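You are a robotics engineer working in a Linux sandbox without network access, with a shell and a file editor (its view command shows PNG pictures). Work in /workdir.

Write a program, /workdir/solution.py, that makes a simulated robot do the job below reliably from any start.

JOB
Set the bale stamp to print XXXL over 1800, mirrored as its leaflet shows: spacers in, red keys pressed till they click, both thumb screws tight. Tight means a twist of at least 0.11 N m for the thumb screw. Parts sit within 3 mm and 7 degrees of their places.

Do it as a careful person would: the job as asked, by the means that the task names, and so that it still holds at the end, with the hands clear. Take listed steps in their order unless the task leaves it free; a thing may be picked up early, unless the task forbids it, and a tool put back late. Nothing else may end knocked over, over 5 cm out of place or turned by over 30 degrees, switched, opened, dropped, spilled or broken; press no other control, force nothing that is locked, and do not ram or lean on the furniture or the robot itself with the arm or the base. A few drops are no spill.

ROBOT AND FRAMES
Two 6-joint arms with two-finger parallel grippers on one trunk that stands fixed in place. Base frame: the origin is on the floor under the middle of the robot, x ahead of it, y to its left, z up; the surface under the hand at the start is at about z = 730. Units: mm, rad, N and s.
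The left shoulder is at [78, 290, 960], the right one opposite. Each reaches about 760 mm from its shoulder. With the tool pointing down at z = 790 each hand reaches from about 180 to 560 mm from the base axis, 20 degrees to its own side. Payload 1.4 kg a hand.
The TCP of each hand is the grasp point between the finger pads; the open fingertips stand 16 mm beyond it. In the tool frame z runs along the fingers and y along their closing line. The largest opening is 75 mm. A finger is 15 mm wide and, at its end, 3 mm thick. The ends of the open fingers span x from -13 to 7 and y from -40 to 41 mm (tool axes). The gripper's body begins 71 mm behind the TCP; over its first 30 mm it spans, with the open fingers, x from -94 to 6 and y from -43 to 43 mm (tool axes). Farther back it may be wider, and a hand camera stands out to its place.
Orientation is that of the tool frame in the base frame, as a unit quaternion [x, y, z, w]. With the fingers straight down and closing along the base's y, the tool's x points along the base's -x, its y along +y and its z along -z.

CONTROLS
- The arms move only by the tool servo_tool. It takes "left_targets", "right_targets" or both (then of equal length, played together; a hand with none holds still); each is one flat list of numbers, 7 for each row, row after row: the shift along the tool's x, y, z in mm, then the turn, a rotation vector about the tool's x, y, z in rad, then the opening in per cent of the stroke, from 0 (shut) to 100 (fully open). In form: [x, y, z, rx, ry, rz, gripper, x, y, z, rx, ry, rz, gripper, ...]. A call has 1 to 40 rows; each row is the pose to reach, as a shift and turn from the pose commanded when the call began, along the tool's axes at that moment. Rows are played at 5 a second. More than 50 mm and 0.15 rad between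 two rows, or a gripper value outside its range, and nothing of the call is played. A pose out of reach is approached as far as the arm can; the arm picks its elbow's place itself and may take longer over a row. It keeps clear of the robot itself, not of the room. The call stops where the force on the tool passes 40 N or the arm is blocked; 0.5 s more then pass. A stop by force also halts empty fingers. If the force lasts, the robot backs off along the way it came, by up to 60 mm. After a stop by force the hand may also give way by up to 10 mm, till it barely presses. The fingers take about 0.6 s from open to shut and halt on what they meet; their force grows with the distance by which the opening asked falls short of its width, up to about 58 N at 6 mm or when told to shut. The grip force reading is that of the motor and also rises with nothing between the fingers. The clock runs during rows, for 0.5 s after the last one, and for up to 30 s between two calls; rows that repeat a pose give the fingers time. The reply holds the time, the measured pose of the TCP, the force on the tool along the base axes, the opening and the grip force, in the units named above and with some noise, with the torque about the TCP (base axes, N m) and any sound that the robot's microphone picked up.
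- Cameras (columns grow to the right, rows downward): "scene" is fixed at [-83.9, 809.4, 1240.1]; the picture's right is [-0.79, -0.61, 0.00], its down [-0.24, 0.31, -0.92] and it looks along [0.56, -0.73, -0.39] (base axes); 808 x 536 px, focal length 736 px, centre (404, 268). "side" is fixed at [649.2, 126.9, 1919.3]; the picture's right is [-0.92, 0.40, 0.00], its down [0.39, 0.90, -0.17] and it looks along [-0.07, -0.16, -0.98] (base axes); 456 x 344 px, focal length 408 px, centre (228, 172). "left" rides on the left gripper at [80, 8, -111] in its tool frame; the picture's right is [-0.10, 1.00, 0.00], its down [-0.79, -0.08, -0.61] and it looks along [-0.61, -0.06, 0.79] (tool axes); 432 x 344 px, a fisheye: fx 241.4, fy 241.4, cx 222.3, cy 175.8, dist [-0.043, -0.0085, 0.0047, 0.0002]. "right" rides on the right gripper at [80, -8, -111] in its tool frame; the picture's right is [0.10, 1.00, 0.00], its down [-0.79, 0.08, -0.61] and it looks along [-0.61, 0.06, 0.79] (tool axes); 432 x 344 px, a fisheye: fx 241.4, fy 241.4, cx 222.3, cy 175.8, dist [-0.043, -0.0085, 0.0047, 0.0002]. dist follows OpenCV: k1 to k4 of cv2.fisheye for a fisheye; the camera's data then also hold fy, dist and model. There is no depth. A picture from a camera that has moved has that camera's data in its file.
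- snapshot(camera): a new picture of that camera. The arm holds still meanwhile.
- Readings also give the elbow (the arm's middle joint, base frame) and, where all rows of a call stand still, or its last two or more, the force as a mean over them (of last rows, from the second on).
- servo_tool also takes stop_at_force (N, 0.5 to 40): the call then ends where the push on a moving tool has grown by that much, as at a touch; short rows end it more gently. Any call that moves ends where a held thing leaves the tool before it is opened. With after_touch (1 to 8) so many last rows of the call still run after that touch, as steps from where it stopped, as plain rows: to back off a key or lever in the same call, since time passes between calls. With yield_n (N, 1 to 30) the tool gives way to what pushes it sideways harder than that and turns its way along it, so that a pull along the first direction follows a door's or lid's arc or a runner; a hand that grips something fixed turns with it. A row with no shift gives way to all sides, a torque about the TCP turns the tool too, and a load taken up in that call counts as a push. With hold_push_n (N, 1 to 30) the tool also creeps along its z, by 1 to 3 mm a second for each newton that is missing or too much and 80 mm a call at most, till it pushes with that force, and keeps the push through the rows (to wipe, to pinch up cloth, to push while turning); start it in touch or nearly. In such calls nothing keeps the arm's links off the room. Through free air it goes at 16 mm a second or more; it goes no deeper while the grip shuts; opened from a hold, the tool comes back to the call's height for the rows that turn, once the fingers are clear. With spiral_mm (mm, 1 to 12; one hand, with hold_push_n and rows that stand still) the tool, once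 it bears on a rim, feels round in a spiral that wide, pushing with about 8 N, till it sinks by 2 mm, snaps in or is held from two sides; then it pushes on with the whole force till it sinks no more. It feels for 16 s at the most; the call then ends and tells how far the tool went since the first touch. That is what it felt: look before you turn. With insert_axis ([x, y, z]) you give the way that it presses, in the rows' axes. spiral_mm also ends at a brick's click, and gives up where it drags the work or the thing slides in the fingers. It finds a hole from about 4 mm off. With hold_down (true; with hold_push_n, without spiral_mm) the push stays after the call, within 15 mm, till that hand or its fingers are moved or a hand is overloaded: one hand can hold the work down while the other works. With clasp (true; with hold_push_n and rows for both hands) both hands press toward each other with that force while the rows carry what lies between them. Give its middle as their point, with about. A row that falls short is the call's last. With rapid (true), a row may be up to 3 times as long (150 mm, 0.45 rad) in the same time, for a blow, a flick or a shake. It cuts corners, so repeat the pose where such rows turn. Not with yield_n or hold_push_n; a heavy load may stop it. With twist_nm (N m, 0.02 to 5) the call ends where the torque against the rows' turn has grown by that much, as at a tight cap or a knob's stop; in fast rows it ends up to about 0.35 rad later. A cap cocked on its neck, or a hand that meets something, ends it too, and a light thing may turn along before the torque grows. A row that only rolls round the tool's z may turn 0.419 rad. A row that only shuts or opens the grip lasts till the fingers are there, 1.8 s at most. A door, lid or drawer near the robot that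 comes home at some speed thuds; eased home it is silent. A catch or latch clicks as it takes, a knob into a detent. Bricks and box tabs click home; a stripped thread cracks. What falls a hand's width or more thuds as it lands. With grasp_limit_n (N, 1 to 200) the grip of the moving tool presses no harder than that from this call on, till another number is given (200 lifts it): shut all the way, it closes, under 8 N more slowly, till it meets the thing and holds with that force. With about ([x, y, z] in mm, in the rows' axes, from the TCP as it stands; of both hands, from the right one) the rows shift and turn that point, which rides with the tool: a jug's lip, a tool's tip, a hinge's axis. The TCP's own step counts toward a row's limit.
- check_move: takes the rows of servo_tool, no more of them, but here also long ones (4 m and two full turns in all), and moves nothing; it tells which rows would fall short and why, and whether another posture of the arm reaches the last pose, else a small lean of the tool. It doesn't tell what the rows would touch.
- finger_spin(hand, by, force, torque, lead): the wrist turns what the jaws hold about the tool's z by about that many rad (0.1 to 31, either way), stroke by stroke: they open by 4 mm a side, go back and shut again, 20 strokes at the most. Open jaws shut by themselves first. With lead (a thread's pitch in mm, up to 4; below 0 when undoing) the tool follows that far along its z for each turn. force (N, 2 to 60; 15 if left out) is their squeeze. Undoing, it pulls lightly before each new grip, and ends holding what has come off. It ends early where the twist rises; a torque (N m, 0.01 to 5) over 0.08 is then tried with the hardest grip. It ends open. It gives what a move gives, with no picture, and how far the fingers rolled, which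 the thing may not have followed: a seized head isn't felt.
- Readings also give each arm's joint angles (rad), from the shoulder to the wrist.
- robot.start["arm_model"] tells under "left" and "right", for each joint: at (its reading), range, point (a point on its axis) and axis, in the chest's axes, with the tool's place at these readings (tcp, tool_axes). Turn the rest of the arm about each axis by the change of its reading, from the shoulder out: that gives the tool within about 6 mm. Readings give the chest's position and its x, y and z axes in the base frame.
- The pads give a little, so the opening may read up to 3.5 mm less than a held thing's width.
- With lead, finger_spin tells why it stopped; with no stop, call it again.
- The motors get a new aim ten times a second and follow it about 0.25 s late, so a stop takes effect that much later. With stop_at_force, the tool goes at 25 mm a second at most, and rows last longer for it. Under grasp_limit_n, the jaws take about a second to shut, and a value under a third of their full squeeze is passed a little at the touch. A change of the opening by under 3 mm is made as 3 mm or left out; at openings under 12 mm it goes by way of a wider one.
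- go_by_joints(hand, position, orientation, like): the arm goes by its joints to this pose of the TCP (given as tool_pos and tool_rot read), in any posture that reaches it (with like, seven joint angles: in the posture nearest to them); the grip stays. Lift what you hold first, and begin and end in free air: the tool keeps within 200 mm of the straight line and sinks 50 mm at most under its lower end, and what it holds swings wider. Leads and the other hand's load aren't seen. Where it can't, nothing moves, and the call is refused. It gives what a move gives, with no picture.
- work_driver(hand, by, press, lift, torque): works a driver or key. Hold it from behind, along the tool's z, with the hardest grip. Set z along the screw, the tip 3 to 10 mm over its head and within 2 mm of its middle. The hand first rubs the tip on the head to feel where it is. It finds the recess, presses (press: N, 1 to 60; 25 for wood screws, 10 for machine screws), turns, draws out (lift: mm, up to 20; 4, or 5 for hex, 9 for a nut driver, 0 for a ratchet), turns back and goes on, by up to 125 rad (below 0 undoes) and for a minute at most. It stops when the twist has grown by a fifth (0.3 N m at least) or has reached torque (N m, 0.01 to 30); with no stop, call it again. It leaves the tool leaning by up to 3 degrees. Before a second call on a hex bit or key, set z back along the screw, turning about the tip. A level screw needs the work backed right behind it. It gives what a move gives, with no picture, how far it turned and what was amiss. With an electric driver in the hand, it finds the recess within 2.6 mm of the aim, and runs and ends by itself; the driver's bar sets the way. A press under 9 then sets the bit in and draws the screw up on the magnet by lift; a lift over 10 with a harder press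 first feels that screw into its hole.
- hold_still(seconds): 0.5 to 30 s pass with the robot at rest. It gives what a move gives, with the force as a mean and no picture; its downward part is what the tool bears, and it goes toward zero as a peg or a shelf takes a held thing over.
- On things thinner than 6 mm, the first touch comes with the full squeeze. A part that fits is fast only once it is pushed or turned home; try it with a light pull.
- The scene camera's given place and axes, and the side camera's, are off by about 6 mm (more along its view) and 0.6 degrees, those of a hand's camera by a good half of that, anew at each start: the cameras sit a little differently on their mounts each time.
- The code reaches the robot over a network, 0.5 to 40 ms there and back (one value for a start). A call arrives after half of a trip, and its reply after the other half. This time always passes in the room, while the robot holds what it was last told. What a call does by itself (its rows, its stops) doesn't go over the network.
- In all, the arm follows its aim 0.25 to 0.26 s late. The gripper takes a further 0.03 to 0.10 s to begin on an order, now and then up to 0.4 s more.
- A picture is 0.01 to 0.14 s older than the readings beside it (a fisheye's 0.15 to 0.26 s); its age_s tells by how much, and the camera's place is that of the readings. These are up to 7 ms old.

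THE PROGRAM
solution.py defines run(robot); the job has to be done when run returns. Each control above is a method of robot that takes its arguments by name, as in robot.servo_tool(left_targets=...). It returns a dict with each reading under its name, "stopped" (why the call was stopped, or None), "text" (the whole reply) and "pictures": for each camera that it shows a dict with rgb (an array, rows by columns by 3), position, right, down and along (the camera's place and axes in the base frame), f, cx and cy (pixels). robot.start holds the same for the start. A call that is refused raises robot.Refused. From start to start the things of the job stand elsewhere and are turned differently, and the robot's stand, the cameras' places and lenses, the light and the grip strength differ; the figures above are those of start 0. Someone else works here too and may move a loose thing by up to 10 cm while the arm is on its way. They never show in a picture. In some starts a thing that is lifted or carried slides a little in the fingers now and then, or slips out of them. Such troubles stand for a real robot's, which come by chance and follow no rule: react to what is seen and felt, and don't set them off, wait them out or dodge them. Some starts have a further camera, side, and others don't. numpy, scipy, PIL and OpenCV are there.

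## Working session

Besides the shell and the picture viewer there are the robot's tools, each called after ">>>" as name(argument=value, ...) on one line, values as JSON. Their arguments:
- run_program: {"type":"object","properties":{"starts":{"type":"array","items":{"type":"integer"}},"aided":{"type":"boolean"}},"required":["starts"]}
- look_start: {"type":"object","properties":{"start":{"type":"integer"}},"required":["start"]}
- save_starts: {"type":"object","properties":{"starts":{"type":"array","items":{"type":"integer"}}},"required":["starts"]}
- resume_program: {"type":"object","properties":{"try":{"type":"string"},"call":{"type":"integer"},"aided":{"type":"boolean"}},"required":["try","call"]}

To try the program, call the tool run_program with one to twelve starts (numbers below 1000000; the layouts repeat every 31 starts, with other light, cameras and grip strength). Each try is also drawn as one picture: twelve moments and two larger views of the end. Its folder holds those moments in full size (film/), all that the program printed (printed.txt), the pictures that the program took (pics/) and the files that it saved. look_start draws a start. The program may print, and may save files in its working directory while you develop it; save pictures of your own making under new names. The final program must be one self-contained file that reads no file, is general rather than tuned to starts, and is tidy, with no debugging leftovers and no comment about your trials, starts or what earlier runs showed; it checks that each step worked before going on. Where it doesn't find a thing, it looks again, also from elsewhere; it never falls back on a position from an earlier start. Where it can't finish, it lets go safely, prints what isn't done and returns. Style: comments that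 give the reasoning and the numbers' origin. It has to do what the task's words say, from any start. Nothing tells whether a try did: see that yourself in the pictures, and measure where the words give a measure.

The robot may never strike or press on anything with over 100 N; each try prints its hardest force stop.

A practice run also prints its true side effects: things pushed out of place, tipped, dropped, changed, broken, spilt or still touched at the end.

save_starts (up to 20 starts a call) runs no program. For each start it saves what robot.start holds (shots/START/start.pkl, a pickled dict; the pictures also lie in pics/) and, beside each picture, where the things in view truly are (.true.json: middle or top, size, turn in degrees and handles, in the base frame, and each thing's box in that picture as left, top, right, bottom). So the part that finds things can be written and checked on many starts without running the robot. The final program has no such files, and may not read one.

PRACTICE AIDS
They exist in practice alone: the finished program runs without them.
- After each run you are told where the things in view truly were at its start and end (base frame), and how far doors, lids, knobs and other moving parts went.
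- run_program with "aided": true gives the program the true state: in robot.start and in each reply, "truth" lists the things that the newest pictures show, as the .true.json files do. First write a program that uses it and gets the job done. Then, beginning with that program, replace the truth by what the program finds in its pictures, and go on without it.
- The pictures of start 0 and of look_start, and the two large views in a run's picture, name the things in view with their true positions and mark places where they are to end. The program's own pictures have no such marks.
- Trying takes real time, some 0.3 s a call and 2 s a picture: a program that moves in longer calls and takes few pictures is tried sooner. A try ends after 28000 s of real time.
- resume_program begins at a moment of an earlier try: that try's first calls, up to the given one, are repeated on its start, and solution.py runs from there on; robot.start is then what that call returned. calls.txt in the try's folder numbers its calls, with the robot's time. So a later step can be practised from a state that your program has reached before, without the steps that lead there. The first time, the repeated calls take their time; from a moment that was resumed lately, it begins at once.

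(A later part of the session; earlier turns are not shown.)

```bash
cd /workdir && cat src/f_arm.py src/g_room.py
```

```text
# ======================================================================================
# An arm, calibrated by its own camera. All poses here are true poses in the board's frame.
# ======================================================================================

class Trouble(Exception):
    """A step that did not work out; the caller may look again and retry."""


def tool_pose(position, heading, tilt=0.0):
    """A pose with a level closing line. heading is the way that the camera looks, and tilt
    swings the fingertips from straight down toward it."""
    return pose(position, rz(heading) @ ry(np.pi - tilt))


# What may be wrong with the readings: where the arm's root is (6), the joints' zeros (6),
# how much three joints sag under the arm's weight (3) and the camera's mount (6).
ERROR_SIGMA = np.r_[20, 20, 4, 0.008, 0.02, 0.03, [0.05] * 6, 0.008, 0.006, 0.005, MOUNT_SIGMA]
SAG = np.array([0.007, 0.017, 0.008])  # rad at full leverage, the mean of several calibrations
POSE_SCATTER = np.diag([0.5, 0.5, 0.5, 0.002, 0.002, 0.002]) ** 2  # what that model leaves over

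# Friction leaves each joint up to 0.01 rad short of its aim, on the side that it came from.
# So a landing first wags the wrist by more than that and then comes in slowly; the shortfall
# is then nearly the same each time (LANDING_LAG, +-0.7 mm at the tool) and is aimed off for.
WAG = np.array([0.0, 0.0, 0.0, 0.025, 0.025, 0.025])
LANDING_LAG = np.array([0.0, -0.005, -0.001, 0.009, 0.007, 0.008])
FRICTION = np.array([0.001, 0.005, 0.003, 0.009, 0.007, 0.008])  # each joint's lag in slow motion
ROW_MM, ROW_RAD = 40.0, 0.135  # a little under what servo_tool takes between two rows


class Arm:
    def __init__(self, robot, hand, board):
        self.robot, self.hand, self.other = robot, hand, None
        self.root = inv(board) @ pose(ARM_ROOT[hand])
        self.errors, self.doubt = np.zeros(21), np.eye(21)  # in units of ERROR_SIGMA
        self.sightings, self.fingers = {}, (np.zeros(6), np.zeros((6, 6)))
        self.local = np.eye(4)  # what the last view showed beyond the model, good near that pose
        self.lag = LANDING_LAG.copy()
        self.sounds = ""
        self.failures = []  # the tool's poses in grips that did not hold
        self.read(robot.start)
        self.aim, self.exact = forward(hand, self.q), False  # the commanded pose in the base frame
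        self.goal, self.lead = self.q, np.zeros(6)  # the readings wanted, and the aim beyond them
        self.opening = STROKE
        self.part, self.held = None, None  # what is in the fingers, and its pose in the tool frame

    # ---- The model of the readings' errors ----

    def base(self, errors):
        own = nudged(np.eye(4), errors[:6] * ERROR_SIGMA[:6])
        return self.root @ own @ pose(-ARM_ROOT[self.hand])

    @staticmethod
    def offsets(q, errors):
        e = errors * ERROR_SIGMA
        shoulder, pitch, lean = (SAG + e[12:15]) * [np.sin(q[1]), np.sin(q[1:4].sum()), np.cos(q[4])]
        return e[6:12] + [0, shoulder, 0, pitch, lean, 0]

    def tool_at(self, q, errors=None):
        errors = self.errors if errors is None else errors
        return self.base(errors) @ forward(self.hand, q + self.offsets(q, errors))

    def mount(self, errors=None):
        return nudged(MOUNT[self.hand], (self.errors if errors is None else errors)[15:] * MOUNT_SIGMA)

    def camera_at(self, q, errors):
        return self.tool_at(q, errors) @ self.mount(errors)

    @property
    def tool(self):
        return self.local @ self.tool_at(self.q)

    def expected_camera(self, q):
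        """The camera's pose by the readings q, and its covariance."""
        C = self.camera_at(q, self.errors)
        J = slopes(lambda e: gap(C, self.camera_at(q, e)), self.errors)
        return C, J @ self.doubt @ J.T + POSE_SCATTER

    def learn(self, view):
        """Refits the errors to the located views: the first ones, which are far apart, and
        the latest ones, which are near the present work."""
        information = inv(inv(view.information + 1e-6 * np.eye(6)) + POSE_SCATTER)
        self.sightings[view.number] = (view.q, view.C, np.linalg.cholesky(information).T)
        sightings = list(self.sightings.values())
        del sightings[10:-14]

        def residual(e):
            return np.concatenate([W @ gap(self.camera_at(q, e), C) for q, C, W in sightings]
                                  + [self.fingers[1] @ (e[15:] - self.fingers[0])])

        if len(sightings) < 8:
            self.errors, _ = solve(residual, self.errors, 2, robust=100)
        self.errors, information = solve(residual, self.errors, 2, robust=4)
        self.doubt = inv(information + np.eye(21))
        self.local = view.C @ inv(self.camera_at(view.q, self.errors))

    def joints_for(self, T):
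        """The readings at which the tool truly is at T."""
        q = inverse(self.hand, inv(self.local @ self.base(self.errors)) @ T)
        return q - self.offsets(q - self.offsets(q, self.errors), self.errors)

    def ease(self, T):
        """How far (rad) poses keep the joints from their ends; below 0 they are out of reach.

        Within 0.3 rad of a straight elbow the arm no longer follows small steps.
        """
        T = inv(self.base(self.errors)) @ T
        q = inverse(self.hand, T)
        read = q - (self.errors * ERROR_SIGMA)[6:12]
        return np.min([np.minimum(read - JOINT_LOW, JOINT_HIGH - read).min(-1) - 0.07,
                       np.minimum(q[..., 2], read[..., 2]) - ELBOW_STRAIGHT - 0.3,
                       camera_room(self.hand, T, q) / 100], 0)

    # ---- Moving ----

    def read(self, reply):
        self.reply = reply
        self.q = np.delete(reply[f"{self.hand}_joint angles"], 2)
        self.width = reply[f"{self.hand}_gripper_width"]
        self.sounds += str(reply.get("heard") or "")

    def synchronise(self):
        """Makes the commanded pose known exactly, as the rows count from it. In free air only."""
        aim = forward(self.hand, self.q)
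        try:
            self.read(self.robot.go_by_joints(
                hand=self.hand, position=aim[:3, 3].tolist(),
                orientation=Rotation.from_matrix(aim[:3, :3]).as_quat().tolist(),
                like=np.insert(self.q, 2, 0).tolist()))
        except self.robot.Refused:
            say("REFUSED", traceback.format_exc()[-200:])  # DEV
            return  # it is tried again before the next move
        self.aim, self.exact = aim, True

    def play(self, joints, opening=None, **options):
        """Plays rows of joint readings, with rows put in where a step is too long."""
        if opening is not None:
            self.opening = min(opening, STROKE)
        aims, last = [], inverse(self.hand, self.aim)
        for q in joints:
            step = gap(forward(self.hand, last), forward(self.hand, q))
            count = int(max(norm(step[:3]) / ROW_MM, norm(step[3:]) / ROW_RAD)) + 1
            aims += [forward(self.hand, p) for p in np.linspace(last, q, count + 1)[1:]]
            last = q
        while aims:
            rows, start = [], inv(self.aim)
            # A call ends before its turn nears pi, where a rotation vector flips.
            while aims and len(rows) < 40 and not (rows and norm(rows[-1][3:6]) > 2.8):
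                self.aim = aims.pop(0)
                rows.append(np.r_[gap(np.eye(4), start @ self.aim), 100 * self.opening / STROKE])
            self.read(self.robot.servo_tool(
                **{f"{self.hand}_targets": np.ravel(rows).tolist()}, **options))
            if self.reply["stopped"]:
                aims = []
                for arm in (self, self.other):  # a stop sets both commands to the measured poses
                    arm.read(self.reply)
                    arm.aim, arm.exact = forward(arm.hand, arm.q), False
            elif np.abs(inverse(self.hand, self.aim) - self.q).max() > 0.4:
                aims = []  # the arm has been left behind, and more rows would only wind it up
                say("left behind", self.reply["text"][-300:])  # DEV
                self.synchronise()
        if self.part and (self.width < 8 or "left the tool" in str(self.reply["stopped"])):
            self.part = None
            raise Trouble("a part slipped out of the fingers")
        return not self.reply["stopped"]

    def line(self, A, B, step=25.0):
        """Joint readings along the straight way from pose A (left out) to pose B."""
        way = gap(A, B)
        count = int(max(norm(way[:3]) / step, norm(way[3:]) / 0.12)) + 1
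        return [self.joints_for(nudged(A, way * k / count)) for k in range(1, count + 1)]

    def swing(self, A, B):
        """Joint readings from A to B, easing in and out, never lower than the straight line,
        and far enough out for the camera to pass the upper arm."""
        first, last = self.joints_for(A), self.joints_for(B)
        count = int(max(norm(gap(A, B)[:3]) / 30, np.abs(last - first).max() / 0.13)) + 1
        joints = []
        for share in np.arange(1, count + 1) / count:
            share -= 0.08 * np.sin(2 * np.pi * share)
            q = first + (last - first) * share
            here = self.local @ self.tool_at(q)
            dip = np.interp(share, (0, 1), (A[2, 3], B[2, 3])) - here[2, 3]
            crowding = max(-camera_room(self.hand, forward(self.hand, q), q), 0)
            outward = unit((here[:3, 3] - self.root[:3, 3]) * [1, 1, 0])
            here = shifted(here, max(dip, 0) * UP + 1.5 * crowding * outward)
            joints.append(self.joints_for(here) if crowding or self.ease(here) > 0 else q)
        return joints

    def move(self, T, step=25.0, **options):
        """Goes straight to T, to within the 2 or 3 mm that friction leaves."""
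        joints = self.line(self.tool, T, step)
        return self.play(joints + joints[-1:], **options)

    def land(self, T, height=12.0, way=None, free=True, **options):
        """Comes down on T from that height, to about a millimetre, after the rows of way.

        A landing in free air also teaches the lag. Returns by how much the tool is off."""
        top, low = shifted(T, height * UP), shifted(T, min(height, 12) * UP)
        wagged = pose(top[:3, 3], (self.local @ self.tool_at(self.joints_for(top) + WAG))[:3, :3])
        joints = (self.line(self.tool, top) if way is None else way)[:-1]
        joints += [self.joints_for(nudged(wagged, gap(wagged, top) * k)) for k in (0, 0, 0.5, 1)]
        joints += self.line(top, low, 8) if height > 12 else []
        joints += [self.joints_for(shifted(T, h * UP)) for h in (9, 6, 4, 2, 0, 0) if h < height]
        self.goal, self.lead = joints[-1], -self.lag
        if self.play([q + self.lead for q in joints], **options) and free:
            self.lag += 0.15 * np.clip(self.q - joints[-1], -0.015, 0.015)
        return self.tool[:3, 3] - T[:3, 3]

    def glide(self, poses, **options):
        """Goes on from a landing through closely spaced poses, aiming off for the friction."""
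        joints = []
        for q in map(self.joints_for, poses):
            self.goal, self.lead = q, np.clip(self.lead + 2 * (q - self.goal), -FRICTION, FRICTION)
            joints.append(q + self.lead)
        return self.play(joints + joints[-1:], **options)

    def relax(self):
        """Aims the joints at where they are, or the hand would spring on as the fingers open."""
        self.play([self.q] * 2)

    def grip(self, opening, rows=3, **options):
        return self.play([inverse(self.hand, self.aim)] * rows, opening, **options)


# ======================================================================================
# What is in the way: a map of heights over the board's plane. Hands come and go
# vertically, so a pose that is clear has a clear approach too.
# ======================================================================================

CELL, MAP_HALF = 2.0, np.array([700.0, 600.0])
# Each arm's half of the slab that they stand on, in the base frame: as measured in scene
# pictures, plus 8 mm.
SLAB = {hand: (pose([0, -220 * s, 823]), (360, 440, 80)) for hand, s in SIDE.items()}


class HeightMap:
    def __init__(self, z=None):
        self.z = np.full((2 * MAP_HALF[::-1] / CELL).astype(int), TABLE_Z, np.float32) if z is None else z

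    def copy(self):
        return HeightMap(self.z.copy())

    @staticmethod
    def cells(points):
        return (np.asarray(points)[..., :2] + MAP_HALF) / CELL

    def add(self, T, size):
        """Raises the map under a box to the box's top."""
        corners = apply(T, CORNERS * size)
        hull = cv2.convexHull(np.round(self.cells(corners) * 16).astype(np.int32))
        under = cv2.fillConvexPoly(np.zeros(self.z.shape, np.uint8), hull, 1, shift=4) > 0
        self.z[under] = np.maximum(self.z[under], corners[:, 2].max())
        return self

    def at(self, points):
        i = np.clip(self.cells(points) + 0.5, 0, np.array(self.z.shape[::-1]) - 1).astype(int)
        return self.z[i[..., 1], i[..., 0]]

    def headroom(self, poses, points):
        """For each of the poses (..., 4, 4), how far its lowest point stays above the map."""
        placed = points @ np.swapaxes(poses[..., :3, :3], -1, -2) + poses[..., None, :3, 3]
        return (placed[..., 2] - self.at(placed)).min(-1)


def clutter(views, boxes):
    """The heights of the board and of the things around it, apart from the boxes.

    A point is taken as solid if most views show neither board, table nor wood there, and
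    if the same holds for all points under it."""
    step = 4
    ground = level_points(*(np.arange(-half, half, step) + (step - CELL) / 2 for half in MAP_HALF))
    beyond = box_distance(ground, *BOARD_BOX)
    near = (beyond < 130) & (ground[..., 1] > -BOARD_HALF[1])
    points = ground[near] + np.arange(step, 64, step)[:, None, None] * UP
    points[..., 2] += TABLE_Z * ~on_board(points)
    solid = count = np.zeros(points.shape[:2])
    for view in views:
        known = np.any([view.outline(apply(T, CORNERS * size)) for T, size in boxes], 0)
        free = view.free & ~grown(known, 3)
        odd = np.clip(1 - view.materials["bare"] - view.materials["wood"], 0, 1)
        pixels, weight = view.project(points), ramp(norm(points - view.C[:3, 3], axis=-1), 600, 330)
        solid, count = solid + weight * sample(odd * free, pixels), count + weight * sample(free, pixels)
    height = np.zeros(near.shape, np.float32)
    height[near] = step * np.cumprod(solid > 0.5 * count + 0.3, 0).sum(0)
    # Pale tops are carved away, so a thing counts as 10 mm higher than its highest part nearby.
    height = grown(grown(height > 0, -1), 1) * (cv2.dilate(height, np.ones((9, 9))) + 10)
    # Farther out than the views reach, leaflets and tubs stand on the table.
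    height = np.maximum(height, np.clip(beyond - 100, 0, 130) * ramp(ground[..., 1], -200, 200))
    height += TABLE_Z * ~on_board(ground, -1)
    return HeightMap(np.kron(height, np.ones((round(step / CELL),) * 2)).astype(np.float32))
```

```bash
cd /workdir && cat src/h_bench.py
```

```text
# ======================================================================================
# Looking and getting about
# ======================================================================================

HEADINGS = np.arange(24) * 15 * DEG
TRAVEL_Z = 75.0  # a carried part then passes 10 mm over a screw that stands in the holder
# What there is to find: ten types (two are spares) and the screws' two wooden stands, and two
# each of spacers, keys and screws.
STOCK = {"wood": 12, "slate": 2, "red": 2, "brass": 2}
BYSTANDERS = ("7", "M", "stand")  # no part of the job; they stay where they are
CONVINCING = 0.45  # true parts rate 0.5 to 0.75; pieces of other things rate less
BEYOND_DOUBT = 0.6  # a find that rates less gets a closer look
GLIMPSED = 0.38  # the same for a single view, in which the fingers may hide some edges


class Bench:
    """The robot's two arms and all that they have seen."""

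    def __init__(self, robot):
        self.robot = robot
        views = [View(p) for name, p in robot.start["pictures"].items() if name != "side"]
        self.board, _ = find_board(views, 740)
        self.arms = [Arm(robot, hand, self.board) for hand in SIDE]
        self.arms[1].other, self.arms[0].other = self.arms
        self.holder, self.parts, self.working = None, [], None
        self.fixed = HeightMap().add(*BOARD_BOX)
        self.pictures = 0
        self.tours = 0
        self.stale = True  # whether things may lie otherwise than self.parts says
        self.suspects = []  # places where a part was not as it had seemed

    # ---- What is in the way ----

    def lying(self, *without):
        return [part for part in self.parts
                if part not in without and all(part is not arm.part for arm in self.arms)]

    def slabs(self):
        return [(arm.base(arm.errors) @ SLAB[arm.hand][0], SLAB[arm.hand][1]) for arm in self.arms]

    def boxes(self, *without, holder=True):
        """Boxes around all that can hide a part or be in a hand's way."""
        boxes = [BOARD_BOX, *self.slabs()] + [part.box for part in self.lying(*without)]
        return boxes + (holder_boxes(self.holder) if holder and self.holder is not None else [])

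    def obstacles(self, *without, holder=True):
        heights = self.fixed.copy()
        for box in self.boxes(*without, holder=holder):
            heights.add(*box)
        return heights

    def bare_heights(self):
        return functools.reduce(lambda heights, box: heights.add(*box), self.boxes(), HeightMap())

    # ---- Getting about ----

    def way(self, arm, T):
        """Joint readings for a way up, across and down to T, as low as is clear of things."""
        if not arm.exact:
            if arm.tool[2, 3] < TRAVEL_Z - 10:
                arm.move(raised(arm.tool, TRAVEL_Z - arm.tool[2, 3]))
            arm.synchronise()
        start, points, heights = arm.tool, hand_points(arm.hand, arm.opening, 6), self.obstacles()
        if arm.part:
            points = np.vstack([points, apply(arm.held, CORNERS * (arm.part.shape.size + 6))])
        for level in TRAVEL_Z + np.array([0, 35, 70, 105]):
            A, B = (raised(P, max(level - P[2, 3], 0)) for P in (start, T))
            across = arm.swing(A, B)
            if heights.headroom(np.array([arm.tool_at(q) for q in across]), points).min() > 0:
                break
        return arm.line(start, A, 15) + across + (arm.line(B, T) if B[2, 3] > T[2, 3] else [])

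    def park(self, arm):
        """Takes the hand up and out to its own side."""
        arm.local = np.eye(4)
        arm.play(self.way(arm, inv(self.board) @ tool_pose([340, -380 * SIDE[arm.hand], 900], 0)))

    def go(self, arm, T, **options):
        """Takes the tool to a pose in free air, with the other arm out of its way."""
        if self.working is not arm:
            self.park(arm.other)
            self.working = arm
        arm.local = np.eye(4)
        for attempt in range(3):
            if attempt == 2:
                self.park(arm)  # from there the way is another one
            if norm(arm.land(T, way=self.way(arm, raised(T, 12)), **options)) < 8 and arm.exact:
                return
        raise Trouble(f"the {arm.hand} hand did not get to its place")

    # ---- Looking ----

    def locate(self, view, holder_mm):
        """Finds where the view was taken from and where it shows the holder."""
        view.C, spread = view.arm.expected_camera(view.q)
        holder = fit_camera(view, spread, self.holder, holder_mm, self.boxes(holder=False))
        view.arm.learn(view)
        if view.holder_share > 0.4:
            self.put_holder(holder)
        if holder is not None:
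            # The holder's metal has the hue of slate; against it, only darkness tells.
            metal = np.any([view.outline(apply(T, CORNERS * size)) for T, size in holder_boxes(self.holder)], 0)
            view.materials["slate"] = np.minimum(view.materials["slate"],
                                                 1 - grown(metal, 2) * ramp(view.grey, 100, 135))

    def put_holder(self, holder):
        for part in self.parts:
            if part.seat is not None:
                part.T = holder @ inv(self.holder) @ part.T
        self.holder = holder

    def look(self, arm, holder_mm=2.0):
        """A located view from the arm's camera. Notes if a loose part is gone from its place."""
        view = View(self.robot.snapshot(camera=arm.hand)["pictures"][arm.hand])
        view.arm, view.q, view.opening, view.number = arm, arm.q, arm.width, self.pictures
        self.pictures += 1
        view.free &= ~grown(gripper_mask(view, arm.mount(), arm.width), 2 if arm.sightings else 9)
        beside_fingers = view.free
        if arm.part:
            view.free = view.free & ~grown(view.outline(apply(arm.held, arm.part.shape.corners), arm.mount()), 4)
        self.locate(view, holder_mm)
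        for part in self.lying():
            inside = apply(part.T, part.shape.corners[:24] * 0.6)
            if (part.seat is None and norm(view.C[:3, 3] - part.place) < 350
                    and view.sees(inside, self.boxes(part)).all()):
                own, bare, glare = (sample(image, view.project(inside)).mean() for image in (
                    view.materials[part.shape.material], view.materials["bare"], view.glare))
                self.stale |= own < 0.2 and bare - glare > 0.6
                if own < 0.2 and bare - glare > 0.6: say("gone?", part.kind, part.place, own, bare)  # DEV
        view.free = beside_fingers
        return view

    def look_from(self, arm, T):
        """A view from the pose T, or from as near to it as the arm gets."""
        with contextlib.suppress(Trouble):
            self.go(arm, T, opening=STROKE)
        return self.look(arm)

    def viewpoint(self, target, rate, distances, aside=(0.0, -0.6, 0.6), arms=None):
        """The arm and the pose that show the target clear of the fingers and rate best.

        rate takes the camera's places, the headings and the tilts of all candidates."""
        heights, best = self.obstacles(), (-np.inf, None, None)
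        turns = list(itertools.product(HEADINGS, np.array([-25, -10, 0, 12, 25, 40, 55]) * DEG))
        heading, tilt = np.array(turns).T[..., None]
        sights = np.array([unit(np.array([-0.28, a, 1])) * d for a in aside for d in distances])
        for arm in arms or self.arms:
            camera = arm.mount()[:3, 3]
            poses = np.repeat([[tool_pose(target, *turn)] for turn in turns], len(sights), 1)
            poses[..., :3, 3] -= np.einsum("tsij,sj->tsi", poses[..., :3, :3], camera + sights)
            eyes = poses[..., :3, :3] @ camera + poses[..., :3, 3]
            score = rate(eyes, heading, tilt) - 0.1 * (arm is not self.working)
            usable = (np.minimum(arm.ease(poses), arm.ease(raised(poses, 20))) > 0) & (poses[..., 2, 3] > 55)
            for slab in self.slabs():
                usable &= ray_box(target, eyes - target, *slab) > 1
            poses, score = poses[usable], score[usable]
            score[heights.headroom(poses, hand_points(arm.hand, STROKE, 8)) < 10] = -np.inf
            if len(score) and score.max() > best[0]:
                best = (score.max(), arm, poses[score.argmax()])
        return best[1:]

    def close_up(self, target, direction, heading=None):
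        """A list with a near view of the target from about that direction; empty if there is none."""
        def rate(eyes, headings, _):
            turned = 0 if heading is None else np.abs(wrapped(headings - heading, np.pi))
            return unit(eyes - target) @ unit(direction) - norm(eyes - target, axis=-1) / 600 - 0.2 * turned

        arm, T = self.viewpoint(target, rate, (150, 175, 200, 230, 270))
        return [self.look_from(arm, T)] if arm else []

    def tour(self):
        """Views of the whole board and its margin, each spot from several sides, and from
        other sides than on the last tour."""
        views, flip = [], (-1) ** self.tours
        self.tours += 1
        for arm in sorted(self.arms, key=lambda arm: arm is not self.working):
            s, own = SIDE[arm.hand], []
            for x, y, turn in ((85, 0, 0), (85, 150, 45), (250, 150, -30), (250, 0, 60),
                               (250, -150, -45), (85, -150, 30)):
                target = np.array([s * x, y, 0.0])
                _, T = self.viewpoint(
                    target, lambda eyes, heading, tilt: -norm(eyes - target, axis=-1) / 150
                    - np.abs(wrapped(heading - (90 + s * flip * turn) * DEG)) - 1.5 * np.abs(tilt),
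                    (280, 330, 380), [0], [arm])
                if T is None:
                    continue
                own.append(self.look_from(arm, T))
                if len(arm.sightings) in (1, 5):
                    arm.fingers = match_fingers(arm.hand, own)
            views += own
        return views

    # ---- Taking stock ----

    def survey(self):
        """Finds the holder and all parts afresh; what is known of parts that stayed put is kept."""
        views = self.tour()
        holder = find_holder(views)
        if holder is None:
            raise Trouble("the holder was not found")
        self.put_holder(holder)
        # The first views were located before the arm was calibrated, so all are done again.
        for holder_mm in (4, 1):
            for view in views:
                self.locate(view, holder_mm)
        for part in [part for part in self.parts if not self.still_there(part, views)]:
            self.forget(part)
        self.map_clutter(views)
        known, visited = list(self.parts), []
        while self.suspects:
            self.visit(self.suspects.pop(), views, visited)
        self.find_parts(views, visited)
        if any(map(self.missing, STOCK)):
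            # Look again from other sides, and from close by at the likeliest spots.
            views += self.tour()
            for _, place in itertools.islice(self.unexplained(views), 2):
                self.visit(place, views, visited)
            self.find_parts(views, visited)
        self.stale = False
        for part in sorted(self.lying(*known), key=lambda part: part.place[0] * -SIDE[self.working.hand]):
            self.study(part, best_views(views, part.place, self.boxes(part)))
            if part.score < GLIMPSED:
                self.distrust(part)

    def map_clutter(self, views):
        self.fixed = clutter(views, [part.box for part in self.parts] + holder_boxes(self.holder))

    def visit(self, place, views, visited):
        """Adds a close-up of the place to the views, and says so, unless they have one already."""
        if len(visited) >= 10 or any(norm(place - spot) < 20 for spot in visited):
            return False
        visited.append(place)
        views += self.close_up(place, UP, self.tours * 50 * DEG)
        return True

    def after(self, part):
        """The blocks that follow a seated one in its row."""
        ways = [(other, (other.place - part.place) @ self.holder[:3, :3]) for other in self.parts]
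        return [other for other, (x, y, _) in ways
                if None not in (part.seat, other.seat) and not other.shape.round and x < 0 and abs(y) < 5]

    def forget(self, lost):
        """Drops a part from the list. The blocks after it in its row will have to come out."""
        for part in self.after(lost):
            part.seat = None
        self.parts.remove(lost)

    def distrust(self, part):
        """Has the next survey make out anew, from close by, what lies in the part's place."""
        self.forget(part)
        self.suspects.append(part.place)

    def missing(self, material):
        return STOCK[material] - sum(part.shape.material == material for part in self.parts)

    def on_holder(self, place):
        return min(box_distance(place * [1, 1, 0], *box) for box in holder_boxes(self.holder)) < 5

    def unexplained(self, views):
        """Yields the material and the place of each blob that may be a missing part.

        Clear blobs on the board come first, and the search ends when the stock is complete:
        things beyond the board's margin may look much like a part."""
        for _, material, place in find_blobs(views, self.boxes(), self.holder):
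            if self.missing(material) and all(box_distance(place, *part.box) > 2 for part in self.parts):
                yield material, place

    def find_parts(self, views, visited):
        """Adds the parts that the views show besides the known ones."""
        for material, place in self.unexplained(views):
            part = self.explain(views, material, place)
            if part and GLIMPSED < part.score < BEYOND_DOUBT and self.visit(part.place, views, visited):
                part = self.explain(views, material, place)
            if part and part.score > CONVINCING:
                self.parts.append(part)
        self.map_clutter(views)

    def still_there(self, part, views):
        boxes = self.boxes(part)
        if part.fast or any(other.fast for other in self.after(part)):
            return True
        if part.seat is not None:
            top = apply(part.T, part.shape.size * (CORNERS * [0.6, 0.6, 0] + UP / 2))
            share, count = shares(views, top, boxes)
            if share[part.shape.material].mean() < 0.6: say("still", part.kind, share[part.shape.material].mean(), count.mean())  # DEV
            return share[part.shape.material].mean() > 0.25 or count.mean() < 0.5
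        T, score = part.refitted(best_views(views, part.place, boxes), boxes, SLIDING / 2)
        turn = 0 if part.shape.round else gap(part.T, T)[5]
        return score > CONVINCING and norm(gap(part.T, T)[:3]) < 3.5 and abs(turn) < 10 * DEG

    def explain(self, views, material, place):
        """The part that best explains a blob; None if it is out of sight or a known part."""
        boxes = self.boxes()
        views = best_views(views, place, boxes)
        if not views:
            return None
        around = place + np.vstack([circle((0, 0, 0), radius, 12) for radius in (3, 7, 14)])
        ground = self.bare_heights().at(around)
        levels = {*np.round(ground[:24]), *[PLATE_TOP] * bool(self.on_holder(place))}
        part = fit_blob(views, material, place, levels, boxes)
        if np.ptp(ground) > 1 or self.on_holder(place):
            part = max(part, fit_leaning(views, material, place, boxes), key=lambda part: part.score)
        # Around a piece of some larger thing, the same material goes on. So it seems to do
        # around a spacer on the holder, but only from the sides where the metal is in shade.
        spill = []
        for view in views:
            outline = view.outline(apply(part.T, part.shape.corners))
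            spill.append(view.materials[material][grown(outline, 5) & ~grown(outline, 2)].mean())
        part.score -= 0.3 * (min(spill) if self.on_holder(place) else np.median(spill))
        if part.kind in ("spacer", "key"):
            part.T = likeliest_top(part)
        return part if all(box_distance(part.place, *other.box) > 4 for other in self.parts) else None

    def study(self, part, views):
        """Looks at a type from more sides until its sign is read, or none is left to look at."""
        boxes, tried = self.boxes(part), []
        while part.kind in ("wide", "narrow") and (faces := read_sign(part, views, boxes)):
            away = unit(off_board(part.place))
            untried = [(correlation > 0.65, face[:3, 2] @ (away + 0.3 * UP), face)
                       for fineness, correlation, face in faces
                       if (fineness < 0.6 or correlation > 0.65) and all(face[:3, 2] @ t < 0.7 for t in tried)]
            if not untried:
                # The sign must be on a face that could not be seen, or else underneath.
                fineness, _, face = min(faces, key=lambda f: f[0] - 0.1 * f[2][:3, 2] @ away)
                R = face[:3, :3] if fineness < 0.35 else max(faces, key=lambda f: f[2][2, 2])[2][:3, :3] @ rx(np.pi)
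                turn = max(TURNS[TURNS[:, 0, 0] != 0] if part.kind == "narrow" else TURNS,
                           key=lambda turn: part.T[:3, :3] @ turn[:, 2] @ R[:, 2])
                part.T = resting(part.shape, part.T[:3, :3] @ turn, part.place, part.foot)
                return
            tried.append(max(untried, key=lambda face: face[:2])[2][:3, 2])
            views = views + self.close_up(part.place, tried[-1] + 0.8 * UP)
            part.T, part.score = part.refitted(views, boxes)
        if part.kind == "0" and part.doubtful and part.T[2, 2] > 0.9:
            evidence = []
            while abs(sum(evidence)) < 1.4 and len(evidence) < 5:
                near = self.close_up(part.place, UP, len(evidence) * 75 * DEG)
                part.T, part.score = part.refitted(near or views, boxes, SLIDING / 2)
                evidence.append(sum(nought_upright(view, part.T) for view in near))
            say("ring", np.array(evidence))  # DEV
            part.T, part.doubtful = part.T @ pose(R=rz((sum(evidence) < 0) * np.pi / 2)), False
```

```bash
cd /workdir && cat src/i_plan.py src/j_drag.py
```

```text
# ======================================================================================
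# Planning the grips. A part goes into the holder in one transfer if some grip suits both
# ends. Otherwise it is put down on the way: to turn it, to pass it to the other hand, or
# to roll it onto another face by picking it up at one tilt and putting it down at another.
# ======================================================================================

PINCH = np.array([1.0, 0.0, 11.5])  # the middle of the pads' last 10 mm, in the tool frame
# Beyond these tilts the fingers' heel, or the camera, is lower than the fingertips.
TILTS = np.array([-36, -25, -12, 0, 12, 25, 38, 50]) * DEG
SETTING_HEIGHT = WALL_TOP - PLATE_TOP + 1.5  # fingertips this far up a block clear the walls
OFF_MIDDLE = (0, -3, 3.5, -6, 6.5)  # how far ahead of a part's middle the pads may pinch it
QUARTER_TURNED = np.array([[np.argmax((TURNS * (rz(-k * np.pi / 2) @ R)).sum((1, 2))) for R in TURNS]
                           for k in range(4)])

Slot = collections.namedtuple("Slot", "kind T")
Grip = collections.namedtuple("Grip", "cost arm tool opening width")
Transfer = collections.namedtuple("Transfer", "cost grip goal final")  # goal: the part's pose


def pinching(point, heading, tilt):
    """The tool's pose with its pinch over the point and its fingertips down to the point's level."""
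    dip = 5 * np.cos(tilt) + 6 * abs(np.sin(tilt))
    return tool_pose(point + dip * UP, heading, tilt) @ pose(-PINCH)


PINCHINGS = np.array([[pinching(np.zeros(3), heading, tilt) for tilt in TILTS] for heading in HEADINGS])


def awkwardness(arm, poses):
    """The cost of working at each pose, in transfers; infinite if it or its approach is out of reach."""
    ease = np.minimum(arm.ease(poses), arm.ease(raised(poses, 50)))
    return np.where(ease > 0, 0.3 * ramp(ease, 0.25, 0) + 0.6 * (1 + poses[..., 2, 2]), np.inf)


def twins(kind):
    """The turns about its z that leave a part of that kind looking the same."""
    count = {"L": 1, "1": 1, "wide": 4, "narrow": 4, "screw": len(HEADINGS)}.get(kind, 2)
    return np.array([pose(R=rz(2 * np.pi * k / count)) for k in range(count)])


def grips(arms, part, heights):
    """All the ways to take hold of the part that are in reach and touch nothing else."""
    shape, R = part.shape, part.T[:3, :3]
    body = apply(part.T, shape.corners[:24])  # all of a block, or the head of a screw
    middle, foot = body.mean(0), apply(part.T, shape.corners)[:, 2].min()
    if not shape.round:
        axis = R[:, np.argmin(np.abs(R[2]))]
        skews = np.abs(wrapped(HEADINGS, np.pi / 2))
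    elif abs(R[2, 2]) < 0.95:
        axis, skews = R[:, 2], np.abs(wrapped(HEADINGS, np.pi)) * 3
    else:
        axis, skews = R[:, 0], 0 * HEADINGS
    tools, costs = [], []
    for height, ahead in itertools.product((1.5, 2.5, 5, 8, SETTING_HEIGHT, 15, 19), OFF_MIDDLE):
        bite = body[:, 2].max() - foot - height
        if bite > 2.4:
            tool = pose([*middle[:2], foot + height], rz(np.arctan2(axis[1], axis[0]))) @ PINCHINGS
            tool[..., :3, 3] += ahead * np.cross(tool[..., :3, 1], UP)
            off_middle = norm(tool[..., :3, :] @ np.r_[PINCH, 1] - middle, axis=-1)
            # A grip on two corners holds too, but the part may twist in it: a last resort.
            cost = off_middle / (8 if shape.round else 40) + (0.9 * (skews > 0.1) + skews)[:, None]
            # Tilted far forward, the fingers reach down with a corner only, which may miss a round head.
            cost += 2 * ramp(bite - 2 * shape.round * ramp(TILTS, 0, TILTS[-1]), 6, 4) + 0.2 * (height < 2)
            tools.append(tool[skews < 0.8].reshape(-1, 4, 4))
            costs.append(cost[skews < 0.8].ravel())
    tools, costs = np.vstack(tools), np.concatenate(costs)
    widths = np.round(np.ptp(tools[:, :3, 1] @ body.T, axis=1))
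    found = []
    for arm, width in itertools.product(arms, np.unique(widths)):
        cost = costs + awkwardness(arm, tools)
        for T in arm.failures:  # what did not work is tried in another way next time
            cost += ramp(norm((tools - T)[:, :3] * [30, 30, 30, 1], axis=(1, 2)), 40, 10)
        left = np.nonzero((widths == width) & np.isfinite(cost))[0]
        # The shutting fingers should not catch a neighbour as well.
        cost[left] += 2 * (heights.headroom(tools[left], hand_points(arm.hand, width - 6, 0)) < 0)
        for play, spare, risk in ((5, 4, 0), (4, 1.5, 0.2), (2.2, 0.3, 0.7)):
            clear = heights.headroom(tools[left], hand_points(arm.hand, width + 2 * play, spare)) > 1
            found += [Grip(cost[i] + risk, arm, tools[i], width + 2 * play, width) for i in left[clear]]
            left = left[~clear]
    return found


def overhang(kind, tools):
    """How far short of its neighbour in the row a block stops because the fingers get there
    first, for the tool's poses in the block's frame. All blocks are about 22 mm high."""
    width, _, height = SHAPES[kind].size
    edges = np.array([(x, 0, z, 1) for z in np.arange(TIP_Z, -10, -1.0)
                      for x in (6.8, np.interp(-z, -FINGER[:, 0], FINGER[:, 1]))]).T
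    below = tools[..., 2, :] @ edges < 22 - height / 2
    return np.where(below, tools[..., 0, :] @ edges - width / 2, 0).max(-1).clip(0)


def setting_costs(arm, slot, tools, heights):
    """The cost of setting a part into its slot with the tool at each of the poses."""
    cost, own = awkwardness(arm, tools), inv(slot.T) @ tools
    if slot.kind == "screw":
        cost[np.abs(own[..., 2, 1]) > 0.05] = np.inf
    else:
        # The pads must hold a block by its depth: that lines it up with the channel.
        cost[np.abs(own[..., 1, 1]) < 0.998] = np.inf
        # Pressed down, the soft wrist buckles and the fingertips stray away from under it.
        # That had better be toward the rest of the row.
        cost += 0.7 * np.maximum(-own[..., 0, :3] @ unit(WRIST_TO_TCP), 0)
        cost += (0.5 if slot.kind == "key" else 0.05) * overhang(slot.kind, own)
    usable = np.isfinite(cost)
    room = heights.headroom(tools[usable], hand_points(arm.hand, 32, 1.5))
    cost[usable] += np.where(room > 0.7, (0.4 if slot.kind == "key" else 0.1) * ramp(room, 3.5, 1), np.inf)
    return cost


def parking_costs(arms, heights, keep_off):
    """Free spots on the board, and the cost of each grip there, by arm, spot, heading and tilt."""
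    spots = level_points(np.arange(-280, 281, 35), np.arange(-125, 126, 25)).reshape(-1, 3)
    around = spots[:, None] + np.vstack([circle((0, 0, 0), r, 20) for r in (0, 10, 20, 30)])
    spots = spots[np.maximum(heights.at(around), keep_off.at(around)).max(1) < 1]
    tools = np.array([pose(spot + 8 * UP) @ PINCHINGS for spot in spots])
    costs = np.array([awkwardness(arm, tools) for arm in arms])
    for arm, cost in zip(arms, costs):
        usable = np.isfinite(cost)
        clear = heights.headroom(tools[usable], hand_points(arm.hand, 34, 5)) > 2
        cost[usable] += np.where(clear, 0, np.inf)
    return spots, costs


def costs_to_go(arms, kind, slot, parking, heights):
    """What it still costs to set a part that is put down, by spot, the hand's heading, and
    the part's turn (one of TURNS) relative to that heading. Found by value iteration."""
    shape = SHAPES[kind]
    upright, axis_across = TURNS[:, 2, 2] == 1, TURNS[:, 1, 2] != 0
    held = np.full((len(arms), len(TILTS), len(TURNS)), np.inf)
    for (a, arm), j, ahead in itertools.product(enumerate(arms), np.nonzero(upright)[0], OFF_MIDDLE):
        own = pose(R=TURNS[j].T) @ pose([ahead, 0, 15 - shape.size[2] / 2]) @ PINCHINGS[0]
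        tools = (slot.T @ twins(kind))[:, None] @ own
        held[a, :, j] = np.minimum(held[a, :, j], setting_costs(arm, slot, tools, heights).min(0))
    for _ in range(5):
        pick = (parking[..., None] + held[:, None, None]).min((0, 3)) + 9 * shape.round * axis_across
        to_go = 1 + np.min([np.roll(pick, -6 * k, 1)[..., QUARTER_TURNED[k]] for k in range(4)], 0)
        if shape.round:
            to_go[..., upright] += 1.5  # a screw that is stood on its tip may topple
        put = (parking[..., None] + to_go[:, :, None]).min((1, 2))
        for t, u, quarter in itertools.product(range(len(TILTS)), range(len(TILTS)), (-1, 0, 1)):
            rolled = [np.argmax((TURNS * (ry(quarter * np.pi / 2) @ R)).sum((1, 2))) for R in TURNS]
            slant = slant_cost(TILTS[t] - TILTS[u] - quarter * np.pi / 2)
            held[:, t] = np.minimum(held[:, t], put[:, u, rolled] + slant)
    return np.minimum(to_go, 9)


def slant_cost(angle):
    """The cost of letting go of a part at a slant; from up to 20 degrees it drops onto its face."""
    return np.where(np.abs(angle) < 20 * DEG, 0.5 * (angle / (20 * DEG)) ** 2, np.inf)


def plan_transfer(arms, part, slot, heights, keep_off=None):
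    """The best next transfer of the part toward its slot, or None if it cannot be gripped.

    With a keep_off map the part is only to be put aside, somewhere off that map's heights."""
    options, best = grips(arms, part, heights), Transfer(np.inf, None, None, False)
    goals = slot.T @ twins(part.kind)
    for arm in arms if keep_off is None else []:
        own = [grip for grip in options if grip.arm is arm]
        if own:
            tools = goals[:, None] @ (inv(part.T) @ [grip.tool for grip in own])
            cost = setting_costs(arm, slot, tools, heights) + [grip.cost for grip in own]
            k, i = np.unravel_index(cost.argmin(), cost.shape)
            if cost[k, i] < best.cost:
                best = Transfer(cost[k, i], own[i], goals[k], True)
    if options and best.cost > 1.2:
        spots, parking = parking_costs(arms, heights, keep_off or heights)
        to_go = costs_to_go(arms, part.kind, slot, parking, heights)
        to_go += norm(spots - part.place, axis=1)[:, None, None] / 2000
        best = best_detour(arms, part, options, spots, parking, to_go, heights, best)
    return best if best.grip else None


def best_detour(arms, part, options, spots, parking, to_go, heights, best):
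    """The transfer to a parking spot that beats the best one so far, else that one."""
    @functools.cache
    def put_down(a, t, skew, j):
        cost = parking[a, :, :, t] + np.roll(to_go[..., j], -skew, 1)
        return cost.min(), *np.unravel_index(cost.argmin(), cost.shape)

    skewed = np.array([rz(skew * HEADINGS[1]) @ TURNS for skew in range(6)])
    for grip in sorted(options, key=lambda grip: grip.cost):
        held = inv(grip.tool) @ part.T
        if part.shape.round:
            held = squared(held)
        for t in range(len(TILTS)) if grip.cost + to_go.min() < best.cost else []:
            traces = (skewed * (PINCHINGS[0, t] @ held)[:3, :3]).sum((2, 3))
            skew, j = np.unravel_index(traces.argmax(), traces.shape)
            cost, s, h = put_down(arms.index(grip.arm), t, skew, j)
            cost += grip.cost + slant_cost(np.arccos(min((traces.max() - 1) / 2, 1)))
            if cost < best.cost:
                goal = resting(part.shape, (PINCHINGS[h, t] @ held)[:3, :3], spots[s], 0)
                if heights.headroom(goal @ inv(held), hand_points(grip.arm.hand, grip.opening, 2)) > 1.5:
                    best = Transfer(cost, grip, goal @ inv(held) @ inv(grip.tool) @ part.T, False)
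    return best


def between_pads(part, held, width):
    """The part's pose in the hand once the pads have centred it and squared it up, from its
    pose before and the width that they hold; None if the part cannot be that wide."""
    held, size = pose(held[:3, 3] * [1, 0, 1], held[:3, :3]), part.shape.size
    if part.kind == "spacer" and abs(held[1, 0]) < 0.5 and abs(size[np.abs(held[1, :3]).argmax()] - width) > 0.55:
        held = held @ pose(R=rx(np.pi / 2))  # its height and its depth, 1 mm apart, were mixed up
    leeway = 2.5 if part.kind in ("wide", "narrow") else 1.5
    faces = [k for k in range(3) if abs(held[1, k]) > 0.55 and abs(size[k] - width) < leeway]
    if faces and not part.shape.round:
        normal = max((held[:3, k] * np.sign(held[1, k]) for k in faces), key=lambda normal: normal[1])
        axis = np.cross(normal, [0, 1, 0])
        return nudged(held, np.r_[0, 0, 0, unit(axis) * np.arcsin(norm(axis))])
    return held if abs(np.ptp(apply(held, part.shape.corners[:24])[:, 1]) - width) < 3 else None


def squared(held):
    """A round part's pose in the hand, spun so that its y lies along the closing line."""
    return held @ pose(R=rz(np.arctan2(-held[1, 0], held[1, 1])))


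# ======================================================================================
# Where the holder has to lie. Blocks are set with the hand turned along the rows, and the
# screws are turned with it upright, and both shorten the reach. So a holder that lies far
# off is first drawn nearer, as a person would do.
# ======================================================================================

# The leaflet's rows from the handle's end on, which is the order in which they print.
ROWS = (("X", "X", "X", "L", "spacer", "key"), ("1", "8", "0", "0", "spacer", "key"))
SCREW_ENTERED, SCREW_HOME = 25.7, 20.0  # height of its middle at the thread's start and end
HEAD_GRIP = 6.5 + PINCH[2] - 0.4  # the upright TCP's height over a screw's middle


def longest_run(usable):
    """The first index and the length of the longest run of True in a cyclic array."""
    runs = np.array([np.cumprod(np.roll(usable, -k, -1), -1).sum(-1) for k in range(usable.shape[-1])])
    return runs.argmax(0), runs.max(0)


def holder_costs(arms, holders):
    """How awkward the whole job is with the holder at each of the poses (n, 4, 4)."""
    cost = 0.0
    for x, y in itertools.product((-48, 0, 45), ROW_Y):
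        tools = holders[:, None, None] @ pose([x, y, WALL_TOP + 1.5]) @ PINCHINGS[::12, 3:6]
        each = np.array([awkwardness(arm, tools) for arm in arms])
        cost += np.clip(each.min((0, 2)), 0.1, 2).mean(1) + 3 * np.isinf(each).all((0, 2, 3))
        cost += np.minimum(each.min((2, 3)), 0.6).mean(0)  # if both arms reach, less is passed over
    for x in BOSS_X:
        tools = holders[:, None] @ pose([x, 0, WALL_TOP + 5]) @ PINCHINGS[:, 3]
        stroke = np.max([longest_run(np.minimum(arm.ease(tools), arm.ease(raised(tools, 40))) > 0.08)[1]
                         for arm in arms], 0)
        cost += 0.4 * ramp(stroke, 12, 7) + 8 * ramp(stroke, 8, 4)
    return cost


def plan_drag(arms, holder, fixed, movable):
    """The holder's poses along the best way to where the job is easiest; it has to keep off
    the fixed parts, and each movable one on the way costs a transfer."""
    xs, ys, yaws = np.arange(-60, 131, 10), np.arange(-170, 21, 10), np.arange(-25, 26, 5) * DEG
    steps = np.stack(np.meshgrid(xs, ys, yaws, indexing="ij"), -1)
    poses = np.array([slid(holder, step) for step in steps.reshape(-1, 3)])

    def room(part):
        corners = inv(poses) @ np.c_[apply(part.T, part.shape.corners) * [1, 1, 0] + 4 * UP,
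                                     np.ones(len(part.shape.corners))].T
        return np.min([box_distance(np.swapaxes(corners[:, :3], 1, 2), *box).min(1)
                       for box in (PLATE_BOX, HANDLE_BOX)], 0)

    toll = 0.1 + sum(0.15 * ramp(room(part), 14, 6) + 50 * (room(part) < 5) for part in fixed)
    plate = np.swapaxes(poses[:, :3] @ np.c_[CORNERS * PLATE_BOX[1], np.ones(8)].T, 1, 2)
    toll = toll + 50 * ~on_board(plate, 5).all(1)
    touched = np.array([room(part) < 10 for part in movable], bool).reshape(len(movable), len(poses))
    index = np.arange(len(poses)).reshape(steps.shape[:3])
    edges = []
    for move in itertools.product((-1, 0, 1), repeat=3):
        a, b = (index[tuple(slice(max(k * m, 0), min(k * m, 0) or None) for m in move)].ravel()
                for k in (-1, 1))
        edges.append((toll[b] * norm(move) + 0.4 * (touched[:, b] & ~touched[:, a]).sum(0), a, b))
    weight, a, b = np.concatenate(edges, 1)
    start = norm(steps, axis=-1).argmin()
    length, before = csgraph.dijkstra(csr_matrix((weight, (a.astype(int), b.astype(int)))),
                                      indices=start, return_predecessors=True)
    way = [np.argmin(length + holder_costs(arms, poses) + 0.5 * (index.ravel() != start))]
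    while way[-1] != start:
        way.append(before[way[-1]])
    return poses[way[::-1]], [part for part, hit in zip(movable, touched) if hit[way[:-1]].any()]


def drag_grip(arms, way, heights):
    """The best grip, over the near channel's frame, for taking the holder along that way."""
    best, width = Grip(np.inf, None, None, 0, 0), 2 * FRAME_HALF[1]
    own = HeightMap()
    for box in HOLDER_BOXES:
        own.add(*box)
    for arm, x, heading, tilt in itertools.product(arms, range(-40, 41, 20), (0, np.pi), (0, 12, 25, 38, 48)):
        tool = pinching(np.array([x, ROW_Y[1], PLATE_TOP + 2.5]), heading, tilt * DEG)
        points = hand_points(arm.hand, width + 7, 0.5)
        if own.headroom(tool, points) > 1 and heights.headroom(way @ tool, points).min() > 1:
            cost = awkwardness(arm, way @ tool).max() + abs(x - 15) / 400
            best = min(best, Grip(cost, arm, tool, width + 7, width), key=lambda grip: grip.cost)
    return best
```

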